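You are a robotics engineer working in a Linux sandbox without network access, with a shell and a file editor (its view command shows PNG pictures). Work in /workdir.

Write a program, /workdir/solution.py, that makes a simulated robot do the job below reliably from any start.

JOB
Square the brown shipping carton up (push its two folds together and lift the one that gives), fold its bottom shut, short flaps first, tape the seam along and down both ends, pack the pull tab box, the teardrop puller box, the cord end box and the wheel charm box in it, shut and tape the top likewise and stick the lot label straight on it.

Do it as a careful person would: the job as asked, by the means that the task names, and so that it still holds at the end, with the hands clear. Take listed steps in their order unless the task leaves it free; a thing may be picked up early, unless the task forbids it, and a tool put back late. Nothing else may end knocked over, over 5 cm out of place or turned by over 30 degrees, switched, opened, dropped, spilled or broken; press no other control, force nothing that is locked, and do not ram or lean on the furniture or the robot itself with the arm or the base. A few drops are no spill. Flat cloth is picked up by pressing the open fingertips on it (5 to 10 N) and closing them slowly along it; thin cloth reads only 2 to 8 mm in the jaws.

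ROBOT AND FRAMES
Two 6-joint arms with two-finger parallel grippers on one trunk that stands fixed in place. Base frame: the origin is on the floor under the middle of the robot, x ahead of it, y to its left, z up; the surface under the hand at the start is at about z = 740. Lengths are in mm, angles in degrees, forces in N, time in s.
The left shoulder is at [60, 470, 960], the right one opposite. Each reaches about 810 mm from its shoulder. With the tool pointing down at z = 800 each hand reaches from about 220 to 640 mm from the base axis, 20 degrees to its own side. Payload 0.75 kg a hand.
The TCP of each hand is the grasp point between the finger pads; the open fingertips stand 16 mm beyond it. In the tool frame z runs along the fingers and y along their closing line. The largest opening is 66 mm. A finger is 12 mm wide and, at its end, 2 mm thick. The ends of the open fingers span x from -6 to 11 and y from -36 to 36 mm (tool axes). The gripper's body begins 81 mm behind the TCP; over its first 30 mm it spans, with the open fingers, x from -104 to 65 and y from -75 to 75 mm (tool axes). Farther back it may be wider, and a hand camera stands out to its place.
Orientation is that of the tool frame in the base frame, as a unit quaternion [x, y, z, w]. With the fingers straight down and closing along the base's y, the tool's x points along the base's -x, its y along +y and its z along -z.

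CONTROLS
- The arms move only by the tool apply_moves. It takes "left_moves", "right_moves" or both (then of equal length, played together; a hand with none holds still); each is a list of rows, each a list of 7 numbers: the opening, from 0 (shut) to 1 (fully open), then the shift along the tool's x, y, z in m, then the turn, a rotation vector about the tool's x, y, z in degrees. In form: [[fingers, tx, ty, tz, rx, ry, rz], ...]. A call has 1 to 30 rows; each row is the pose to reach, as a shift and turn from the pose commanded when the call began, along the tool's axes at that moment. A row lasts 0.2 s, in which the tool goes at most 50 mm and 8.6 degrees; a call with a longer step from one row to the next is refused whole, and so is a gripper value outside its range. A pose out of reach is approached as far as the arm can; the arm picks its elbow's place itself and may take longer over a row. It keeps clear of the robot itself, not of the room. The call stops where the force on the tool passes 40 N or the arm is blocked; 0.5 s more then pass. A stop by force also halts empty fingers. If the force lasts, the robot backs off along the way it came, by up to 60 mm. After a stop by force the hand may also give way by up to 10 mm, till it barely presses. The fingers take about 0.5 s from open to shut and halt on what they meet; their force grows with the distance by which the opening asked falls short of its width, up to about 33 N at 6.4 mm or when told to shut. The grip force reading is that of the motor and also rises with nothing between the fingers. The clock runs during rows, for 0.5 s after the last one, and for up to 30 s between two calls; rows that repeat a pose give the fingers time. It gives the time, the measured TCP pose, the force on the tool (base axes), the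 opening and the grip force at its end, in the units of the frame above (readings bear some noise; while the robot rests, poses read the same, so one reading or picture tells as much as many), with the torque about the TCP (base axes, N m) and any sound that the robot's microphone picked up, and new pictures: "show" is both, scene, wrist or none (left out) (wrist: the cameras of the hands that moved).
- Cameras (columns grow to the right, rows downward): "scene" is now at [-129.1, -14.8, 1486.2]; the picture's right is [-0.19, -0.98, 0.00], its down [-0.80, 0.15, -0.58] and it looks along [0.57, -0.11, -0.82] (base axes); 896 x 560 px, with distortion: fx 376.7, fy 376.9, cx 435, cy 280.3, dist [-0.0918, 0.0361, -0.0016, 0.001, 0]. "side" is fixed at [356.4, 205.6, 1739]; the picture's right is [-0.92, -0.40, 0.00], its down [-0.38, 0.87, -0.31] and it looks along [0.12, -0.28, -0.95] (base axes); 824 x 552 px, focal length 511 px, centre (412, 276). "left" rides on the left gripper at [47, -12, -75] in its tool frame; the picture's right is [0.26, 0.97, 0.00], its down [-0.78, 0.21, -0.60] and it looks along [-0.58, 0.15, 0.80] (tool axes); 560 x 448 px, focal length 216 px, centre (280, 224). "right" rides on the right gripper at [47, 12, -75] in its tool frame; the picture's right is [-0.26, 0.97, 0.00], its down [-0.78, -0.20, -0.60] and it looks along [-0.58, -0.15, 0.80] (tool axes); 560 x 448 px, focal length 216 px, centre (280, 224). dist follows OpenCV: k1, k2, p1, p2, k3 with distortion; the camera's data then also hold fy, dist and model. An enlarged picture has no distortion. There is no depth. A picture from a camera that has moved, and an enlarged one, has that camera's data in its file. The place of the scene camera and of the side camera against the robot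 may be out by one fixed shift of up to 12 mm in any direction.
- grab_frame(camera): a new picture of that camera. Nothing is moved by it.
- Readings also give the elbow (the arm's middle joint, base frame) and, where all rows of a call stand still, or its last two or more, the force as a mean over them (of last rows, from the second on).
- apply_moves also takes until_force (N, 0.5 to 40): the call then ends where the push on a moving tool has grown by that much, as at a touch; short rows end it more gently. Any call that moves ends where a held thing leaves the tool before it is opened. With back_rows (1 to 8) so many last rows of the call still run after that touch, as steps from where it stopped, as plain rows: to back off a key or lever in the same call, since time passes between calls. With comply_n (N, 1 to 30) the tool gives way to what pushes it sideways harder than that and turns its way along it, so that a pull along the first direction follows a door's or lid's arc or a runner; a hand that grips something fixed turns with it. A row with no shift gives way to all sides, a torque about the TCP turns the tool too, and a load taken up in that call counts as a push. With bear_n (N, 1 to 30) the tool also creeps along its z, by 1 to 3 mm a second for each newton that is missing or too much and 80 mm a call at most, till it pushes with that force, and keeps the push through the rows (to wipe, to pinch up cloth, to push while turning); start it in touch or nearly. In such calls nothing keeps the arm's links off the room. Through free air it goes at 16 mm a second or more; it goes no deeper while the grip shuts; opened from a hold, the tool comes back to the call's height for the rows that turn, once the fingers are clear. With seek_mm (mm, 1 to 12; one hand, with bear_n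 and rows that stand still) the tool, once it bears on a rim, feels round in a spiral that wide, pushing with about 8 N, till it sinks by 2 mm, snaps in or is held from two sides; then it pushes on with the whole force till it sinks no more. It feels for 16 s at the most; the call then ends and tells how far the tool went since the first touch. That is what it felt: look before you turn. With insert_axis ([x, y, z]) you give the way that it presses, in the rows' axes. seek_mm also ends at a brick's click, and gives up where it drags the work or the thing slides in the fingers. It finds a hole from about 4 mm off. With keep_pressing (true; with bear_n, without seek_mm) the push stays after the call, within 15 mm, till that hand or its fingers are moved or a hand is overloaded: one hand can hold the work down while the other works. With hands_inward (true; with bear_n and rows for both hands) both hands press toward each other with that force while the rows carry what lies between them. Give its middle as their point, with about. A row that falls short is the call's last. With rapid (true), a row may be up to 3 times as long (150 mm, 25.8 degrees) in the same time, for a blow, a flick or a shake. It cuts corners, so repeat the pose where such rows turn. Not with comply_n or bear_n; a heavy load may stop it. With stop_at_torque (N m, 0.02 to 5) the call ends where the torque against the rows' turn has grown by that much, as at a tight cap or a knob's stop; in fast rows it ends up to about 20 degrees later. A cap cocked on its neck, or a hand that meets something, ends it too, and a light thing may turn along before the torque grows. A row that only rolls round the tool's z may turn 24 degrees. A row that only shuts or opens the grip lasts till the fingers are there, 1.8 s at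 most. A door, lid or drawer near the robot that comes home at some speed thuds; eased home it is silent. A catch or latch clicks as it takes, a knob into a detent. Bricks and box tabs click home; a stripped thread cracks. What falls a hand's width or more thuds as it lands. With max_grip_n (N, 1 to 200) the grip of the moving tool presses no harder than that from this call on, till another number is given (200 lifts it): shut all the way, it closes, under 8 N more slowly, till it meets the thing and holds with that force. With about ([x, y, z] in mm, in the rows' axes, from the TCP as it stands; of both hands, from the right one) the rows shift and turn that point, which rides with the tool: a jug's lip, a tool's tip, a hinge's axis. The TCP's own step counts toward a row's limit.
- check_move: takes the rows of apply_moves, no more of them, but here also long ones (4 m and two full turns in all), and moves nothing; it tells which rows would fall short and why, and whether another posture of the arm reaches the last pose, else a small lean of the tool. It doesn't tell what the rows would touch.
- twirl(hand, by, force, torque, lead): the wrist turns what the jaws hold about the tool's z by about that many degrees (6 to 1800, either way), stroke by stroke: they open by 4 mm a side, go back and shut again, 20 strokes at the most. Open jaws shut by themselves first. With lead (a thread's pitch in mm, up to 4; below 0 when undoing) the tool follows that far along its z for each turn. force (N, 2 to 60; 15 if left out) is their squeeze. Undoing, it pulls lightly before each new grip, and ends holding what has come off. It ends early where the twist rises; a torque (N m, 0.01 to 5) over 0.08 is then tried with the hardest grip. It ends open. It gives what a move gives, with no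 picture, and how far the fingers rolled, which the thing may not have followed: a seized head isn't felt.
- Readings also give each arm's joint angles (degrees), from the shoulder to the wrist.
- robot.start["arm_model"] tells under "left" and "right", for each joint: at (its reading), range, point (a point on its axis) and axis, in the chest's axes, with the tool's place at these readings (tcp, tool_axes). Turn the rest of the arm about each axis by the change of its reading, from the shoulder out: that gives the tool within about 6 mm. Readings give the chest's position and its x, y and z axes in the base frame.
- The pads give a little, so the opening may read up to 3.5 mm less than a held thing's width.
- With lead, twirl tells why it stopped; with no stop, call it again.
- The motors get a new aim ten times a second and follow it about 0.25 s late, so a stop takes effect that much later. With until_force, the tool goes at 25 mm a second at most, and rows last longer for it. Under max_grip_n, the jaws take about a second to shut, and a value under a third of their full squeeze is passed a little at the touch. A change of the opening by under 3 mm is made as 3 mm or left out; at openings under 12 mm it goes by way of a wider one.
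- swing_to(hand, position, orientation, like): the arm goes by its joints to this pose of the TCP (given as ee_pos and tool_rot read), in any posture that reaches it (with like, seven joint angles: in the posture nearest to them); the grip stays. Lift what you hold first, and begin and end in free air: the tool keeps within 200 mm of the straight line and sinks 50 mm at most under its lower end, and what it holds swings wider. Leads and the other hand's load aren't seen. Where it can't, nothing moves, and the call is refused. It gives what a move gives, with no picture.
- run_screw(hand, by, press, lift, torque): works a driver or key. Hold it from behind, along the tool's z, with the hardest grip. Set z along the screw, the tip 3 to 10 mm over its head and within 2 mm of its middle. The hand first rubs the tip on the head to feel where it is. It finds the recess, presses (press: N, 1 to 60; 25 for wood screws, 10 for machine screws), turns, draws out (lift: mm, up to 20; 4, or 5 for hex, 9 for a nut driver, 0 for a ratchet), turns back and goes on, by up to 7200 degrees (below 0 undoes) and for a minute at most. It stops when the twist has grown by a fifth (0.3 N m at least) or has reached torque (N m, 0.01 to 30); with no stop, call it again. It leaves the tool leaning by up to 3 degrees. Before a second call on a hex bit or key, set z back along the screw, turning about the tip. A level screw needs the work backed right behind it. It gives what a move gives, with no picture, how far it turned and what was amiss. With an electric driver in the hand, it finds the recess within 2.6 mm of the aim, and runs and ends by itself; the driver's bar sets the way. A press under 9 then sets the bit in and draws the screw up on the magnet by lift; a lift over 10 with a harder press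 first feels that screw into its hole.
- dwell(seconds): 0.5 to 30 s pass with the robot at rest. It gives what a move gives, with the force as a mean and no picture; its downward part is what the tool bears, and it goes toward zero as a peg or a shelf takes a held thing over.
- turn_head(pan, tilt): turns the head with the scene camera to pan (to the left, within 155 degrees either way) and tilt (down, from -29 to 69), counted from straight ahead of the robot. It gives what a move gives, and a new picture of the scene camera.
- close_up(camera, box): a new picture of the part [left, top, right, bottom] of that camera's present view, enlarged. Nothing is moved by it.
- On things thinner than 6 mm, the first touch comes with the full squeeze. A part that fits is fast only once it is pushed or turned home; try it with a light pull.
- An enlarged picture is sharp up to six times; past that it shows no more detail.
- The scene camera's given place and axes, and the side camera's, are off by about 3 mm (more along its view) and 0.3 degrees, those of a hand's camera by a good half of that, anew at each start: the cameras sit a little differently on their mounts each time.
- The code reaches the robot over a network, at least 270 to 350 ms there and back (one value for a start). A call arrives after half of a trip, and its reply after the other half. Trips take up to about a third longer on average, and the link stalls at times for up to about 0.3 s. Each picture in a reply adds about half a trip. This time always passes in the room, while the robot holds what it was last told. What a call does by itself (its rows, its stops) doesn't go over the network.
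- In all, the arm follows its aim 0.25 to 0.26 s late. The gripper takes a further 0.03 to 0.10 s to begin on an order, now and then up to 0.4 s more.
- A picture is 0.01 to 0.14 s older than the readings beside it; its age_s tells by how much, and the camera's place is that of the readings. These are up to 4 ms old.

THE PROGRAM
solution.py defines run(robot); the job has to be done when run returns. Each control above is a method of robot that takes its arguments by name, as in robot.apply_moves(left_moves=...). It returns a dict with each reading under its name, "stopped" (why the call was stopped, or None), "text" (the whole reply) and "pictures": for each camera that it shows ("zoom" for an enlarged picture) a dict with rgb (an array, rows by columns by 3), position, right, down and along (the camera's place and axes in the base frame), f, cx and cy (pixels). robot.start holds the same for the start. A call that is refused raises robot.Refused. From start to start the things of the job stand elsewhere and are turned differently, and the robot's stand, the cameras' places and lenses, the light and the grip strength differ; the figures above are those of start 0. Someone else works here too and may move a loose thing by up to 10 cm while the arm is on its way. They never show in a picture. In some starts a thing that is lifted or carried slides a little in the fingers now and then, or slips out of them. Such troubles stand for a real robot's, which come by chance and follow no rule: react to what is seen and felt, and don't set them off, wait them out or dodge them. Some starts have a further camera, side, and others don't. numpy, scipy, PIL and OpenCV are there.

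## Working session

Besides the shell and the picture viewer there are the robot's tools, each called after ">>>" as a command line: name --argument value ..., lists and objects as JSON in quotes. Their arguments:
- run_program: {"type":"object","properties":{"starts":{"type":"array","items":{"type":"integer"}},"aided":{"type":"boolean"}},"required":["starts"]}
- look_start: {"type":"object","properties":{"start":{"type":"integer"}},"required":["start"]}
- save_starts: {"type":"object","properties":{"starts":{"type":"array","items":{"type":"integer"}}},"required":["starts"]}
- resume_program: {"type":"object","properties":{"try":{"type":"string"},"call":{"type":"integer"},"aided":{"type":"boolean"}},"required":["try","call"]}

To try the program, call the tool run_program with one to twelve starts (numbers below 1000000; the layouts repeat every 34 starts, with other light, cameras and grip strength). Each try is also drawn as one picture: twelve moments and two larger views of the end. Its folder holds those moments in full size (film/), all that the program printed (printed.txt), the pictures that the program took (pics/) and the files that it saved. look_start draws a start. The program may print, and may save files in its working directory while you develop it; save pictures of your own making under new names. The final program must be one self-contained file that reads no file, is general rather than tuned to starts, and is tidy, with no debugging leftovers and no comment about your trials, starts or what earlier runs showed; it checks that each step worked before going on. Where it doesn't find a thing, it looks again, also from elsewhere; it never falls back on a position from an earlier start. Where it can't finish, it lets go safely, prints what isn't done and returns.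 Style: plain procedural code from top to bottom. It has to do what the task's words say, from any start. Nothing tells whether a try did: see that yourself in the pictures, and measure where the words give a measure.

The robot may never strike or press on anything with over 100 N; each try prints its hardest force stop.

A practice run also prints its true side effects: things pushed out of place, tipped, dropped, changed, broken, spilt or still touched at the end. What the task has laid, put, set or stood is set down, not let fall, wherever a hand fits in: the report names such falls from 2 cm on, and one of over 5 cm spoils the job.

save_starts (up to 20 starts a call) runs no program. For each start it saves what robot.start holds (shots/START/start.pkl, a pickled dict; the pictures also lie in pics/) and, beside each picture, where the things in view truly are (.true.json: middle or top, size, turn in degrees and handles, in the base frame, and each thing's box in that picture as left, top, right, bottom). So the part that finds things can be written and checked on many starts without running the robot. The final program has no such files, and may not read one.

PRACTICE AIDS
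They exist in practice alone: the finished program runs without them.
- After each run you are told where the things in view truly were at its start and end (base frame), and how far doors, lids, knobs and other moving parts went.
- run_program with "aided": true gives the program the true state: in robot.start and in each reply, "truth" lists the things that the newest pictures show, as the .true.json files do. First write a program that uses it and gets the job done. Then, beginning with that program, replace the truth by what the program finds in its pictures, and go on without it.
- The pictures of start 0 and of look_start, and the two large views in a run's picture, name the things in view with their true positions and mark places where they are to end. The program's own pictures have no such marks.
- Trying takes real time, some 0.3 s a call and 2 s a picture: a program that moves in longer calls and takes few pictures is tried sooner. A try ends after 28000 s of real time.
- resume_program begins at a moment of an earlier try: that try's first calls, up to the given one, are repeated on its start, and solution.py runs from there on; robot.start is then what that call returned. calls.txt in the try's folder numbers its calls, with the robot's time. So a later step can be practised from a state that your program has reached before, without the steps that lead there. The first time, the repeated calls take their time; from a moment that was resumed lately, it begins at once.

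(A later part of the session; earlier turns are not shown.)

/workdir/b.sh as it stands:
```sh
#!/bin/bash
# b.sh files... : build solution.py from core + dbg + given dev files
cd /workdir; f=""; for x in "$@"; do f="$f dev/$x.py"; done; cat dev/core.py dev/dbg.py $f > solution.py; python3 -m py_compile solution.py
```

```bash
cd /workdir && sed -n 1,360p dev/steps.py
```

```text
# ---------------------------------------------------------------- folding

HALF_LENGTH = 114
FLAPS = {'left': ((-70.5, 70.5), (108, 112)), 'right': ((-70.5, 70.5), (-112, -108)),
         'near': ((-77.5, -73.5), (-107.5, 107.5)), 'far': ((73.5, 77.5), (-107.5, 107.5))}
BOTTOM, TOP = 909, 836
TIP = vec(2.5, 0, 16)
PAD = vec(2.5, 0, 6)
SLACK = np.zeros(3)
SHUT_JAWS = [to(g=0), to(), to(), to()]
carton = {}


def stand_at(pose):
    """Notes where the carton stands: s runs along its seam to the left, c across it away from the robot."""
    c, s, _ = rz(pose[2]).T
    carton.update(pose=vec(pose), centre=vec(pose[0], pose[1], 0), yaw=pose[2], s=s, c=c)
    return s, c


def standing(shape):
    """The standing carton and its upright flaps: shape is its pose and the angle by which it is out of square."""
    top = carton['top']
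    body = np.vstack([block((-77.5, 77.5), (-107.5, 107.5), (741, top - 1)), block((-70.5, 70.5), (-112, 112), (741, top - 1)),
                      block((-77.5, 77.5), (-111, 111), (top - 92, top - 4))])
    parts = [body] + [block(*FLAPS[name], (top - 4, top + 72)) for name in FLAPS if name not in carton['bent']]
    return [at(shape, part + np.outer(part[:, 0], [0, sind(shape[3]), 0])) for part in parts]


def locate():
    """Looks where the standing carton is now."""
    directions = stand_at(see_carton(standing, [40, 40, 15, 4], np.r_[carton['pose'], 0])[:3])
    return directions


def on(s, c, z):
    return carton['centre'] + s * carton['s'] + c * carton['c'] + z * UP


def leaning(toward, by, closing):
    """Tool orientation for fingers that point down and, by that angle, toward a level direction."""
    return axes(toward * sind(by) - UP * cosd(by), closing)


def short_flap_arc(end, hinge, angle, off=0):
    """The place for a fingertip that pushes a short flap (end: 1 left, -1 right) which stands at that angle."""
    r = 62 - angle / 6
    return on(end * (111 - r * sind(angle) + (7 + off) * cosd(angle)), 0, hinge + r * cosd(angle) + (7 + off) * sind(angle))


def pinch_flap(name, pinch):
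    """Pinches a flap with the right hand, trying also to either side of where it should stand. Gives its angle."""
    for angle in (carton['bent'].get(name, 0) + off for off in (0, 25, -25)):
        go('right', [to(*pinch(angle, 45), .65), to(*pinch(angle, 20)), to(*pinch(angle))] + SHUT_JAWS)
        if arm['right']['width'] > .8:
            return angle
        go('right', [to(g=.65), to(), to(*pinch(angle, 45))])
    raise Trouble(f'the {name} flap was not gripped')


def bend_right_flap(goal):
    """Bends the right flap in a pinch, which does not shear the carton, and draws the carton to the goal by it."""
    def pinch(angle, back=0):
        Q, R = rot(-carton['c'] * angle), leaning(carton['c'], 25, carton['s'])
        return on(-111, -10, carton['top'] - 6) + Q @ (67 * UP - back * R[:, 2]), Q @ R

    arm['right']['contact'] = PAD
    go('right', via('right', *pinch(0, 55), .65))
    locate()
    go('right', [to(*pinch(a)) for a in [*range(pinch_flap('right', pinch) + 8, 40, 8), 40, 32, 24]], turn=4)
    was, way, carton['bent']['right'] = carton['pose'], [], 15
    for f in (.25, .5, .75, 1):
        stand_at(between(was, goal, f))
        way.append(to(*pinch(22)))
    go('right', way + [to(), to(g=.35), to(), to(*pinch(22, 45))], step=15, turn=4)
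    check('creased')


def fold_short_flaps():
    """Creases the right flap until it stays down, and leaves the left hand holding the left one down."""
    s, c, hinge, bent = carton['s'], carton['c'], carton['top'] - 6, carton['bent']
    arm['right']['contact'] = arm['left']['contact'] = TIP
    move(via('left', on(175, 0, hinge + 70), leaning(-s, 28, c), 1), via('right', on(-150, 0, hinge + 120), leaning(s, 50, -c), 1))
    s, c = locate()
    if bent['right'] < 50:
        move([to(on(135, 0, hinge - 5)), to(on(120, 0, hinge - 5))],
             [to(short_flap_arc(-1, hinge, 10, 25)), to(short_flap_arc(-1, hinge, 18, 4))], step=20)
        pushes = [(a, 3 * cosd(a) * s) for a in (30, 45, 60, 75, 90)]
        move([to(push=-f / 2) for a, f in pushes],
             [to(short_flap_arc(-1, hinge, a), push=f - 4 * sind(a) * UP) for a, f in pushes] + [to()], step=8)
        check('pushed')
        move([to(push=SLACK), to(aim('left') + 15 * s)], [to(short_flap_arc(-1, hinge, 70, 10), push=SLACK), to(on(-100, 0, hinge + 85))])
        bent['right'] = 50
    move([to(g=0), to(short_flap_arc(1, hinge, 0, 10) + 20 * c)], [to(on(-100, 0, hinge + 85)), to(R=leaning(c, 10, s))])
    for along in (-100, -106, -94):
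        s, c = locate()
        go('right', to(on(along, 0, hinge + 60)))
        settle('right', within=2)
        go('right', [to(on(along, 0, hinge + 20)), to(on(along + 3, 0, hinge - 23)), to()], step=12)
        note('straddle', lag('right'))
        if lag('right')[2] > -14:
            break
        go('right', [to(on(along, 0, hinge + 20)), to(on(along, 0, hinge + 85))], step=20)
    else:
        raise Trouble('the right flap could not be creased')
    go('right', [to(on(-109, 0, hinge - 23), g=14 / 66), to(), to()], step=12)
    check('straddled')
    go('right', [to(g=.5), to(on(-88, 0, hinge - 20), g=.8)], step=8)
    pushes = [(a, 4 * cosd(a) * s) for a in (0, 15, 30, 45, 60, 75, 92)]
    move([to(short_flap_arc(1, hinge, a) + 20 * c, push=-f - 3 * sind(a) * UP) for a, f in pushes] + [to()],
         [to(push=f) for a, f in pushes], step=8)
    check('left pushed')
    bent['left'] = 50
    require(np.linalg.norm(lag('left')) < 20, 'the left flap did not fold')
    go('right', [to(on(-92, 0, hinge - 20), g=1, push=SLACK), to(), to(on(-92, 0, hinge + 95))], step=20)
    check('shorts')


def gapes():
    """Tells whether the hole between the short flaps shows, as it does unless the long ones lie flat."""
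    if DRY: return False
    far, near = (vec([on(s, side * c, carton['top']) for s in range(-32, -4, 3) for c in range(10, 52, 3)]) for side in (1, -1))
    view = look('scene', np.vstack([far, near]))
    dark = sample(view, view['light'], far) < .6 * np.median(sample(view, view['light'], near))
    note('gapes', 100 * np.median(sample(view, view['light'], far)) / np.median(sample(view, view['light'], near)), 100 * sample(view, hue(view, 'card'), far).mean())
    return np.mean(dark | ~sample(view, hue(view, 'card'), far)) > .4


def hold_shut():
    """Presses both long flaps flat under the left fingertips."""
    top = carton['top']
    if not arm['left']['push'].any():
        s, c = locate()
        arm['left']['contact'] = TIP
        go('left', to(vec(*aim('left')[:2], max(aim('left')[2], top + 85))))
        go('left', via('left', on(75, 0, top + 85), leaning(-s, 28, c), 1) + [to(on(75, 0, top + 28), push=-4 * UP)], step=20)
    go('left', [to(on(75, 0, top + 16), g=.7, push=-8 * UP), to(on(75, 0, top + 4), g=.5, push=-15 * UP), to()], step=5)
    check('shut')
    locate()
    require(abs(point('left')[2] - top - 2) < 11 and not gapes(), 'the flaps do not lie flat')


def fold_long_flaps():
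    """Creases the long flaps in a pinch and hands one after the other over to the left fingers, which hold them shut."""
    hinge, bent = carton['top'] - 2, carton['bent']
    arm['right']['contact'], arm['left']['contact'] = PAD, TIP

    def pinch(side, angle, back=0):
        Q, R = rot(-side * carton['s'] * angle), leaning(carton['s'], 58, side * carton['c'])
        return on(-94, side * 75.5, hinge) + Q @ (63 * UP - back * R[:, 2]), Q @ R

    def slide_off(place):
        go('right', [to(*place, .35), to(), to(place[0] - 42 * s + 8 * UP)], step=15)

    near, far = partial(pinch, -1), partial(pinch, 1)
    go('right', via('right', on(-150, -76, hinge + 125), near(0)[1], .65))
    s, c = locate()
    go('right', [to(*near(a)) for a in [*range(pinch_flap('near', near) + 8, 48, 8), 48]], turn=4)
    check('near 48')
    require(np.linalg.norm(lag('right')) < 18, 'the near flap did not fold')
    bent['near'] = 42
    off_flap = [to(on(100, 20, hinge + 28), push=SLACK), to(on(165, 0, hinge + 85))]
    go('left', off_flap if arm['left']['push'].any() else via('left', on(165, 0, hinge + 85), leaning(-s, 28, c), 0))
    go('right', [to(*near(a)) for a in (56, 64, 72, 76)], turn=4.5)
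    go('left', [to(on(80, -32, hinge + 70), leaning(-s, 28, c)), to(on(75, -32, hinge + 22), push=-2 * UP), to()], step=15)
    check('near 76')
    slide_off(near(68))
    check('near off')
    go('left', [to(on(75, -30, hinge + 6), push=-11 * UP), to(), to(push=-8 * UP)], step=5)
    check('near')
    go('right', via('right', on(-145, 60, hinge + 110), far(0)[1], .65))
    s, c = locate()
    go('right', [to(*far(a)) for a in [*range(pinch_flap('far', far) + 8, 72, 8), 72]], turn=4)
    check('far')
    bent['far'] = 42
    require(np.linalg.norm(lag('right')) < 18, 'the far flap did not fold')
    go('left', [to(on(75, -34, hinge + 22), push=SLACK), to(on(75, -38, hinge + 45)), to(on(75, -30, hinge + 68))], step=12)
    check('lifted')
    go('left', [to(on(75, -16, hinge + 68), g=1), to(), to(), to(on(75, -9, hinge + 46)), to(on(75, 0, hinge + 28), push=-4 * UP)], step=12)
    check('both')
    slide_off(far(62))
    go('right', to(aim('right') - 55 * s + 42 * UP))
    check('out')
    hold_shut()


def shut_flaps(goal):
    """Folds the flaps that are still to be folded, the short ones first."""
    if 'right' not in carton['bent']:
        bend_right_flap(goal)
    if 'near' not in carton['bent']:
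        fold_short_flaps()
    fold_long_flaps()


# ---------------------------------------------------------------- taping

GRIP_ON_GUN, ROLLER_ON_GUN = vec(-42, -18.3, 774), vec(141.5, -50.5, 769)
GUN_RIM = disc(37.5, 9, 53.5, [TABLE])
MIDDLE = vec(2.5, 0, 0)
AS_GRIPPED = vec(0, 0, 0, 0, -10, 0)
gun = {}


def in_hand(points, slip):
    """Points of the gun in the right tool's frame, when the gun has slipped by this shift and turn in the jaws."""
    return (points - GRIP_ON_GUN) @ DOWN @ rot(slip[3:]).T + MIDDLE + slip[:3]


def see_gun_in_hand():
    """Looks how the gun has slipped in the right hand, and gives the distance by which that moves its roller."""
    a = arm['right']

    def parts_at(slip):
        return [in_hand(part, slip) @ a['facing'].T + a['at'] for part in (GUN_HUB, GUN_HANDLE)]

    guesses = [AS_GRIPPED + [0, 0, 0, 0, pivot, 0] for pivot in (-8, 0, 12, 24, 36)]
    view = look('right', parts_at(np.zeros(6))[0], 90)
    view['light'][cover(view, [block((-150, -25), (27, 120), (-24, -14)) @ a['facing'].T + a['at']])] = 0
    edge = rim(view, hue(view, 'pink'), [part for guess in guesses for part in parts_at(guess)])
    if len(edge) < 60:
        return np.inf
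    found = [fit(lambda x: gaps(view, edge, parts_at(x)), guess, [6, .7, 2, 1, 20, 1]) for guess in guesses]
    gun['slip'] = max(found, key=lambda slip: (abs(slip[4]) < 50) * np.sum(np.abs(gaps(view, edge, parts_at(slip))) < 1.5))
    noteview('gun', view, hue(view, 'pink'), parts_at(gun['slip']), gun['slip'], np.mean(np.abs(gaps(view, edge, parts_at(gun['slip']))) < 1.5))
    gun_report()
    return np.linalg.norm(in_hand(ROLLER_ON_GUN, gun['slip']) - in_hand(ROLLER_ON_GUN, AS_GRIPPED))


def gun_leaning(by):
    """Tool orientation in which the gun's handle leads along the seam, raised by that angle; askew only as the arm's range needs."""
    off = carton['yaw'] - site['taping'][2]
    skew = np.clip(np.clip(off, -2.5, 2.5) - off, -3.5, 3.5)
    return rz(skew) @ axes(carton['c'], UP * cosd(by) - carton['s'] * sind(by)) @ rot(gun['slip'][3:]).T


def draw_gun_near():
    """Drags the gun by its handle to where the hand can get upright over it, if it lies farther off."""
    a = arm['right']
    pose = find('tape gun')
    handle = at(pose, GRIP_ON_GUN - [20, 0, 0])
    outward = vec(*(at(pose, GRIP_ON_GUN) - a['shoulder'])[:2], 0)
    too_far = np.linalg.norm(outward) - 520
    if too_far > 35:
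        R = rot(min(too_far / 3.5, 35) * np.cross(unit(outward), UP)) @ rz(pose[2]) @ DOWN
        near = handle - too_far * unit(outward)
        go('right', via('right', handle - 90 * R[:, 2], R, 1) + [to(handle - 40 * R[:, 2])])
        settle('right', within=2)
        go('right', [to(handle), to(g=.3), to(), to(), to(near), to(g=1), to(), to(), to(near + 70 * UP)], step=10)
        rest('right')


def grip_gun():
    """Grips the gun's handle next to the roll and gives the gun's pose."""
    a = arm['right']
    a['contact'], gun['slip'] = MIDDLE, AS_GRIPPED.copy()
    draw_gun_near()
    pose = hover('tape gun', 'right', lambda pose: (at(pose, GRIP_ON_GUN) + 70 * UP, rz(pose[2]) @ DOWN))
    grip, R = gun_raised(pose, 0)[:2]
    go('right', to(grip + 28 * UP, R))
    settle('right')
    go('right', [to(grip)] + SHUT_JAWS, step=10)
    require(18 < a['width'] < 26, 'the tape gun was not gripped')
    a.update(holds='tape gun', load=2.6, load_at=vec(-70, 25, 0))
    return pose


def gun_raised(pose, f, lift=0):
    """The way point at which the gun from that pose is rolled onto its rim, f of the way to where it can be lifted."""
    turn = rz(between(pose[2], 30, f)) @ rx(-62 * f)
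    height = TABLE + lift - ((GUN_RIM - GRIP_ON_GUN) @ turn.T)[:, 2].min()
    return to(vec(*between(at(pose, GRIP_ON_GUN)[:2], (385, -490), f), height), turn @ DOWN @ rot(gun['slip'][3:]).T)


def gun_aloft():
    return to(vec(450, -420, 1020), rz(75) @ ry(45) @ rx(-78) @ DOWN)


def gun_over(x):
    """The way point at which the hand carries the gun over the seam, clear of the carton."""
    return to(on(x, 0, carton['top'] + 222), axes(carton['c'] + .08 * UP, UP * cosd(66) - carton['s'] * sind(66)), push=SLACK)


def move_gun(place):
    """Moves the gun to that place, barely off the table, unless it lies there already."""
    if moved(find('tape gun'), place) > 25:
        pose = grip_gun()
        go('right', [gun_raised(pose, 0, 12), gun_raised(place, 0, 12)], step=15)
        put_gun_down(place)
        rest('right')
        require(moved(find('tape gun'), place) < 25, 'the tape gun is not in its place')


def take_gun():
    """Flat, the gun would pivot in the jaws; so it is rolled onto its rim before it is lifted."""
    pose = grip_gun()
    go('right', [gun_raised(pose, f) for f in np.linspace(.125, 1, 8)], step=15, turn=4)
    gun_report()
    go('right', [gun_raised(pose, 1, 60), gun_aloft()], step=20, turn=5)
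    require(see_gun_in_hand() < 35, 'the tape gun slipped in the hand')


def put_gun_down(pose):
    a = arm['right']
    a['contact'] = MIDDLE
    if aim('right')[2] > 900 or aim('right')[2] > 850 and aim('right')[1] > -370:
        x = (aim('right') - carton['centre']) @ carton['s']
        if x > -250:
            go('right', [gun_over(min(x, 200)), gun_over(-172)], step=25, turn=5)
        go('right', gun_aloft(), step=25, turn=5)
        see_gun_in_hand()
        a['contact'] = in_hand(GRIP_ON_GUN, gun['slip'])
        go('right', gun_raised(pose, 1, 60), step=25, turn=5)
    if a['R'][2, 2] > -.8:
        go('right', [gun_raised(pose, f) for f in np.linspace(1, .125, 8)], step=12, turn=4)
    go('right', [gun_raised(pose, 0), to()], step=8, turn=4)
    a.update(holds=None, load=0.0)
    go('right', [to(), to(g=.8), to(), to(), to(aim('right') + 60 * UP), to(aim('right') + 180 * UP)])
    seen['tape gun'] = pose


def pry(angle):
    """Reckons with the gun as turned by that angle between the jaws, which a push across it pries apart."""
    gun['slip'][5] = angle
    arm['right']['contact'] = in_hand(ROLLER_ON_GUN, gun['slip'])


def tape_wall(end, lean, heights):
    """Rolls along an end wall (1 left, -1 right), turning the hand toward it until the roller presses hard enough."""
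    way, stuck = -end * carton['s'], False
    for z in heights:
        for _ in range(9):
            go('right', [to(on(end * 123, 0, carton['top'] + z), gun_leaning(lean), push=5.5 * way), to()], step=5, turn=2.5)
            stuck |= heard('rip')
            require(np.linalg.norm(np.cross(lag('right'), way)) < 35, 'the tape gun was held up')
            missing = -lag('right') @ way / give('right', way) - (.3 if z == heights[0] else 1.1)
            note(f'wall{z}', '   F', 5.5 + lag('right') @ way / give('right', way), 'w', arm['right']['width'], 'pry', gun['slip'][5])
            if missing < 0 or arm['right']['width'] > 27.5 or z > -8:
                break
            require(abs(gun['slip'][5]) < 24, 'an end wall was not felt')
            pry(gun['slip'][5] + end * np.clip(4 * missing, 2, 5))
        check(f'far{z}' if end > 0 else f'near{z}')
    require(stuck, 'the tape did not stick on an end wall')


def tape_seam():
    """Rolls one strip up the right end, along the seam and down the left end, and cuts it."""
    s, c = locate()
    top = carton['top']

    def roll(x, lean, force):
        return to(on(x, 0, top + 12), gun_leaning(lean), push=force * (.12 * s - UP))

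    go('right', gun_over(-172), step=25, turn=5)
    require(see_gun_in_hand() < 45, 'the tape gun slipped in the hand')
    pry(0)
    go('right', [to(on(-152, 0, top - 25), gun_leaning(92)), to(on(-140, 0, top - 54))], step=20)
    settle('right')
```

```bash
cd /workdir && sed -n 361,700p dev/steps.py
```

```text
    check('gun')
    move(to(push=-3 * s - 15 * UP), to(on(-126, 0, top - 50)), step=5)
    tape_wall(-1, 92, (-46, -30, -14, -2))
    pry(0)
    move(to(push=-15 * UP), [to(on(-124, 0, top + 14), gun_leaning(92), push=SLACK), to(on(-120, 0, top + 28)), to(on(-102, 0, top + 28)), to()],
         step=5, turn=3)
    require(see_gun_in_hand() < 45, 'the tape gun slipped in the hand')
    pry(0)
    go('right', [to(on(-99, 0, top + 24), gun_leaning(91)), to()], step=5, turn=3)
    check('over')
    go('right', [to(on(-96, 0, top + 12)), roll(-92, 90, 5.5), to()], step=5)
    check('edge')
    require(lag('right') @ s < 15, 'the tape gun was held up')
    go('right', roll(0, 90, 5.5), step=10)
    require(heard('rip'), 'the tape did not stick on the seam')
    away = rz(site['taping'][2]) @ unit([.78, .62, 0])
    go('left', [to(push=SLACK), to(on(85, 15, top + 30)), to(on(66, 58, top + 30), leaning(-away, 50, np.cross(away, UP)), .45),
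                to(on(62, 55, top + 4)), to(push=-12 * UP)], step=15)
    check('half')
    for x, lean, force in ((60, 62, 5), (92, 46, 4.7), (112, 44, 4.5), (124, 44, 4.5), (136, 44, 4.2)):
        go('right', roll(x, lean, force), step=8, turn=4)
        check(f's{x}')
        require(lag('right') @ s < 30, 'the tape gun was held up')
    go('right', [to(on(138, 0, top), gun_leaning(42), push=SLACK), to(on(136, 0, top - 10), gun_leaning(36)), to()], step=5)
    settle('right', within=2)
    check('beyond')
    move(to(push=3 * s - 12 * UP), to(on(126, 0, top - 10)), step=2)
    tape_wall(1, 34, (-11, -30, -52))
    for lean in (45, 52, 58, 65, 72):
        go('right', [to(R=gun_leaning(lean)), to()], turn=3)
        if heard('snap'):
            break
    pry(0)
    move(to(push=-12 * UP), [to(on(126, 0, top - 52), gun_leaning(lean), push=SLACK), to(on(150, 0, top - 35), gun_leaning(65)),
                            to(on(150, -10, top + 50), gun_leaning(75))], step=15, turn=4)
    go('left', [to(push=SLACK), to(aim('left') + 40 * UP + 30 * away), to(on(200, 150, top + 100))])
    check('taped')


def tape_up(home):
    """Tapes the shut carton where both arms reach, sets the gun down at home and looks at the seam."""
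    locate()
    off = carton['pose'] - site['taping']
    astray = np.linalg.norm(off[:2]) > 18 or abs(off[2]) > 6
    if astray or not arm['left']['push'].any() or np.linalg.norm(aim('left') - on(75, 0, carton['top'])) > 30:
        let_go(['left'])
        rest(*HANDS)
        if astray:
            shift_carton(site['taping'])
            rest('right')
        hold_shut()
    take_gun()
    tape_seam()
    put_gun_down(home)
    rest(*HANDS)
    locate()
    if not DRY: snap('scene', f"taped{carton['top']}", on(0, 0, carton['top']), 400)
    require(taped_share(carton['top']) > .95, 'the tape does not cover the seam')
    require(ends_taped(), 'the tape does not go down both ends')


def taped_share(top):
    """The share of a seam at that height that shows tape."""
    if DRY: return 1
    seam = vec([on(x, y, top) for x in range(-104, 105, 4) for y in (-8, 8)])
    view = look('scene', seam)
    note('seam', 100 * sample(view, hue(view, 'orange'), seam).mean())
    return sample(view, hue(view, 'orange'), seam).mean()


def ends_taped():
    """Looks with both hands' cameras whether the tape, browner than the card beside it, goes down the end walls."""
    top, browner = carton['top'], []
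    move(*[gaze(h, on(end * 235, -10, top + 85), on(end * 114, 0, top - 25)) for h, end in zip(HANDS, (1, -1))])
    for h, end in zip(HANDS, (1, -1)):
        if DRY: browner = [1]; continue
        view = look(h, vec([on(end * 114, y, top - z) for y in (-70, 70) for z in (0, 90)]), 10)
        view['truth'] = dict(pose=carton['pose'], top=top, end=end)  # dbg
        keepview(f'end{top}{h[0]}{int(latest["time"])}', view)
        for z in range(12, 37, 6):
            lane, beside = (sample(view, view['warm'] + view['red'], [on(end * 113, y + middle, top - z) for y in range(-10, 11, 2)])
                            for middle in (0, 46))
            browner.append(np.median(lane) - np.median(beside))
    note('ends', 100 * vec(browner))
    rest(*HANDS)
    return min(browner) > .12


# ---------------------------------------------------------------- carrying the carton

def clasp(pose, z, roll, gap=0, squeeze=0):
    """Way points at which the open fingertips of both hands point at the carton's end walls."""
    s, c = stand_at(pose)
    lean = 90 - 12 * cosd(roll)
    return [to(on(end * (HALF_LENGTH + gap), 0, z), rot(-s * roll) @ leaning(-end * s, lean, -end * c), 1, -end * squeeze * s)
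            for end in (1, -1)]


def both(legs, **options):
    return move(*map(list, zip(*legs)), **options)


def take_carton(z, roll, squeeze):
    """Clasps the carton by its end walls; that also turns it back if it stands turned farther than the left wrist goes."""
    locate()
    pose = vec(*carton['pose'][:2], min(carton['pose'][2], 22))
    for h in HANDS:
        arm[h]['contact'] = TIP
    move(*[via(h, *way[:3]) for h, way in zip(HANDS, clasp(pose, 970, roll, 50))])
    both([clasp(pose, z + 30, roll, 25), clasp(pose, z, roll, 14)])
    settle(*HANDS, within=2, tries=2)
    both([clasp(pose, z, roll, 1)] + [clasp(pose, z, roll, 1, squeeze)] * 2, step=6)
    check('clasped')
    return pose


def leave_carton(pose, z, roll, squeeze):
    both([clasp(pose, z - 4, roll, 1, squeeze)] * 2, step=5)
    check('down')
    both([clasp(pose, z - 2, roll, 1), clasp(pose, z + 2, roll, 15)], step=6)
    both([clasp(pose, z + 40, roll, 30), clasp(pose, 980, roll, 50)])


def turn_over(goal):
    """Lifts the carton between both hands, rolls it half a turn and sets it down at the goal."""
    start = take_carton(838, -15, 5)
    both([clasp(start, 885, -15, 1, 5)] + [clasp(between(start, goal, f), 900, -15, 1, 5) for f in (1 / 3, 2 / 3, 1)], step=15, turn=4)
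    check('lifted')
    both([clasp(goal, 900, roll, 1, 5) for roll in (30, 75, 120, 165)], turn=6)
    check('rolled')
    both([clasp(goal, 825, 165, 1, 5)], step=12)
    leave_carton(goal, 811, 165, 5)
    rest(*HANDS)
    locate()
    require(taped_share(BOTTOM) < .5, 'the carton was not turned over')
    carton.update(top=TOP, bent={})
    locate()


def shift_carton(goal):
    """Carries the standing carton to the goal, barely off the table."""
    z, roll = (821, 160) if carton['top'] == TOP else (838, -15)
    start = take_carton(z, roll, 7)
    both([clasp(between(start, goal, f), z + 8, roll, 1, 7) for f in (0, 1 / 3, 2 / 3, 1)], step=12, turn=3)
    leave_carton(goal, z, roll, 7)
    locate()


# ---------------------------------------------------------------- packing and labelling

# For each box in turn: its place along the seam, the level that it stands on, and the tilt that keeps the hand off the flaps.
PACKING = (70, 748, 22), (0, 744, 0), (70, 782, 22), (0, 778, 0)


def in_carton(name):
    """Looks into the carton with the left hand's camera for a box."""
    arm['left']['contact'] = TIP
    go('left', to(vec(*aim('left')[:2], max(aim('left')[2], 955))))
    go('left', via('left', on(25, -45, 965), rz(carton['yaw']) @ ry(-20) @ DOWN, 1) + [to()])
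    inside = at(carton['pose'], block((-72, 72), (-107, 107), (TABLE + 8, TOP)))
    view = look('left', inside, 0)
    keepview('packed' + name[0], view)
    if BOXES[name]:
        return (hue(view, BOXES[name]) & cover(view, [inside])).sum() > 600 * (view['f'] / 280) ** 2
    return any(spot_rectangle(view, (90, 52), z, carton['pose'], 80, range(0, 180, 4)) is not None for z in (816, 780))


def pack_box(name, s, floor, tilt):
    if name not in seen and in_carton(name):
        return
    park_box(name)
    take_box(name, 20, 195)
    del seen[name]
    locate()
    place = shifted(carton['pose'], 0, s)
    put_box(place, floor, 955, 20, 20, tilt)
    box_report('packed', name, place)
    require(in_carton(name), f'the {name} is not in the carton')


def label_grip(ahead):
    return axes(ahead * cosd(24) - UP * sind(24), -UP)


def take_label():
    """Pinches the label's free end and peels it off the feeder."""
    def grip(pose, back, up):
        return at(pose, [-51 - back, 0, LABEL_LEVEL + up]), label_grip(rz(pose[2])[:, 0])

    arm['left']['contact'] = PAD
    pose = hover('label', 'left', lambda pose: grip(pose, 76, 70), .6)
    go('left', to(*grip(pose, 41, 10)))
    settle('left')
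    for back in (1, 4, 7):
        go('left', to(*grip(pose, back, 0)), step=8)
        settle('left')
        go('left', SHUT_JAWS)
        note('label grip', arm['left']['width'])
        if arm['left']['width'] < .9:
            break
        go('left', [to(g=.35), to(), to()])
    else:
        raise Trouble('the label was not gripped')
    arm['left']['holds'] = 'label'
    go('left', [to(*grip(pose, back + more, up)) for more, up in ((0, 10), (15, 25), (30, 50), (50, 90), (50, 120))], step=6)
    label_report('peeled')


def label_in_hand(plane):
    """Looks how the label, which droops in two bends, has slipped in the left fingers: its shift and turn in their plane."""
    def thirds(slip):
        ends = np.cumsum([vec(-6, 0, 0)] + [38 * ry(droop)[:, 0] for droop in (0, slip[3], slip[3] + slip[4])], axis=0)
        return [at(slip, [end + [0, y, 0] for end in ends[i:i + 2] for y in (-38, 38)]) @ plane.T + point('left') for i in range(3)]

    guess = vec(4, 0, 0, 14, 5)
    if DRY: return guess[:3]
    view = look('scene', np.vstack(thirds(guess)), 45)
    bright = np.percentile(view['light'][cover(view, thirds(guess))], 80)
    white = ~hue(view, 'card') & (view['light'] > .75 * bright)
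    require(white[cover(view, thirds(guess))].mean() > .2, 'the label is not in the hand')
    view['light'] = np.minimum(view['light'], .55 * bright)
    slip, share = outline_pose(view, white, thirds, guess, [15, 15, 15, 3, 3])
    noteview('hanging', view, white, thirds(slip), slip, share)
    return (slip if share > .5 else guess)[:3]


def dab(x, stay=False):
    """Presses the right fingertips on the label, there along the seam."""
    go('right', [to(on(x, 32, TOP + 14)), to(on(x, 32, TOP + 1)), to(push=-5 * UP), to()]
       + [to(push=SLACK), to(on(x, 32, TOP + 14))] * (not stay), step=7)


def lay_label():
    """Lays the label along the far flap, free end first, and dabs it down."""
    s, c = locate()
    a, plane = arm['left'], rz(carton['yaw'] - 90) @ ry(24)
    arm['right']['contact'] = TIP
    move(via('left', on(40, -48, TOP + 92), label_grip(-s)), via('right', on(-130, 10, TOP + 110), leaning(s, 35, -c), .7))
    settle('left')
    label_report('aloft')
    slip = label_in_hand(plane)
    a['contact'] = PAD + a['R'].T @ plane @ [*slip[:2], 0]
    go('left', to(on(36, 32, TOP + 90), rot(-slip[2] * plane[:, 2]) @ a['R']), step=15, turn=4)
    settle('left')
    go('left', [to(on(x, 32, TOP + z)) for x, z in ((32, 72), (34, 60), (38, 45), (42, 30), (45, 18), (47, 12), (47, 12))], step=5)
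    label_report('laid')
    go('right', to(on(-48, 32, TOP + 40)))
    dab(-46)
    dab(-20, stay=True)
    a['holds'] = None
    go('left', [to(aim('left') + 4 * UP, g=.2), to(), to(), to(aim('left') + 40 * s + 8 * UP)], step=5)
    go('left', to(on(200, 80, TOP + 100)))
    go('right', [to(push=SLACK), to(aim('right') + 14 * UP)], step=7)


def label_on_carton():
    """The label's turn against the seam, or None if it is not on the carton."""
    rest(*HANDS)
    locate()
    if DRY: return 0 if 'label' not in seen else None
    place = shifted(carton['pose'], 32, 0) + [0, 0, 90]
    found = spot_rectangle(look('scene', square(place, 110), 50), (114, 76), TOP, place, 36, place[2] + np.arange(-32, 33, 4))
    note('label', place, found)
    return None if found is None else found[2] - place[2]


def label_carton():
    """Moves the carton where the feeder leaves room, sticks the label on it and presses that down all along."""
    if label_on_carton() is None:
        if apart(outline(carton['pose'], (-78, 78), (-114, 114)), outline(seen['label'], (-200, -50), (-72, 0))) < 0:
            shift_carton(vec(site['taping'][0], min(seen['label'][1] - 198, -110), 6))
            rest('right')
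        take_label()
        lay_label()
        if DRY: del seen['label']
        places = 3, 26, 48
    else:
        arm['right']['contact'] = TIP
        go('right', via('right', on(-46, 32, TOP + 70), leaning(carton['s'], 35, -carton['c']), .7))
        places = -46, -20, 3, 26, 48
    for x in places:
        dab(x)
    label_report('stuck')
    turn = label_on_carton()
    require(turn is not None, 'the label is not on the carton')
    require(abs(turn) < 6, 'the label is not straight')


# ---------------------------------------------------------------- the job

def let_go(hands):
    """Sets down what these hands hold, ends their pushing, and draws them back and up."""
    for h in hands:
        a = arm[h]
        for _ in range(5):
            try:
                if a['holds'] == 'tape gun':
                    put_gun_down(seen['tape gun'])
                elif a['holds']:
                    feel({h: -UP}, reach=250)
                break
            except (Trouble, bot.Refused) as trouble:
                print(f'Setting down was held up, as {trouble}.')
        a.update(holds=None, load=0.0)
    for _ in range(3):
        ways = {}
        for h in hands:
            a = arm[h]
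            back = aim(h) - 45 * a['R'][:, 2] + 10 * UP
            opening = min(1, a['width'] / 66 + .2) if a['width'] > .5 else None
            ways[h] = [to(push=SLACK), to(), to(g=opening), to(), to(), to(back), to(vec(*back[:2], max(back[2], 1000)))]
            if aim(h)[2] > 1000:
                ways[h] = ways[h][:5]
        try:
            move(**ways, step=20, max_grip_n=200)
            break
        except (Trouble, bot.Refused) as trouble:
            print(f'The hands were held up, as {trouble}.')
    for h in hands:
        restart(h)


def attempt(step, *arguments, hands=HANDS, tries=3):
    """Runs a step; where it goes wrong, these hands let go and it is run again."""
    for left in reversed(range(tries)):
        try:
            return step(*arguments)
        except (Trouble, bot.Refused) as trouble:
            if not left:
                raise
            print(f'Trying again, as {trouble}.')
            let_go(hands)
```

```bash
cd /workdir && (for l in 3 15 22; do python3 dev/dry.py $l 2>&1 | tail -4; done)
```

```text
  File "/workdir/dev/dry.py", line 22, in apply_moves
    p0,R0=s.cmd[h]; Q=[s.q[h]]; miss=0
          ~~~~~^^^
KeyError: 'left'
  File "/workdir/dev/dry.py", line 22, in apply_moves
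    p0,R0=s.cmd[h]; Q=[s.q[h]]; miss=0
          ~~~~~^^^
KeyError: 'left'
  File "/workdir/dev/dry.py", line 22, in apply_moves
    p0,R0=s.cmd[h]; Q=[s.q[h]]; miss=0
          ~~~~~^^^
KeyError: 'left'
```

```bash
cd /workdir && ./b.sh vision find steps prep m2 && (for l in 3 15 22; do python3 dev/dry.py $l 2>&1 | tail -4; done)
```

```text
L attempt:1668 stand_carton_up:2166 r [462. -45. 988.] [ 39.  33.  57.  24.  70. -56.] jump 27
L tape_up:1394 tape_seam:1340 r [ 428. -225.  782.] [  36.   17.  144. -165.   81.   -2.] fore 168
TROUBLE the label was not gripped ['attempt:1668', 'label_carton:1614', 'take_label:1544']
TROUBLE the label was not gripped
L label_on_carton:1599 rest:819 l [ 605.  155. 1024.] [  42.   26.   81.  -78.   39. -175.] j5 margin 0
L label_on_carton:1599 rest:820 l [ 240.  520. 1040.] [ 21. -24. 118. -18.  79. -51.] j5 margin 0
TROUBLE the label was not gripped ['attempt:1668', 'label_carton:1614', 'take_label:1544']
TROUBLE the label was not gripped
L label_on_carton:1599 rest:819 l [ 548.   98. 1022.] [  51.   25.   82.  -78.   46. -172.] j5 margin 3
L label_on_carton:1599 rest:820 l [ 240.  520. 1040.] [ 27. -24. 119. -19.  79. -54.] j5 margin 3
TROUBLE the label was not gripped ['attempt:1668', 'label_carton:1614', 'take_label:1544']
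TROUBLE the label was not gripped
```

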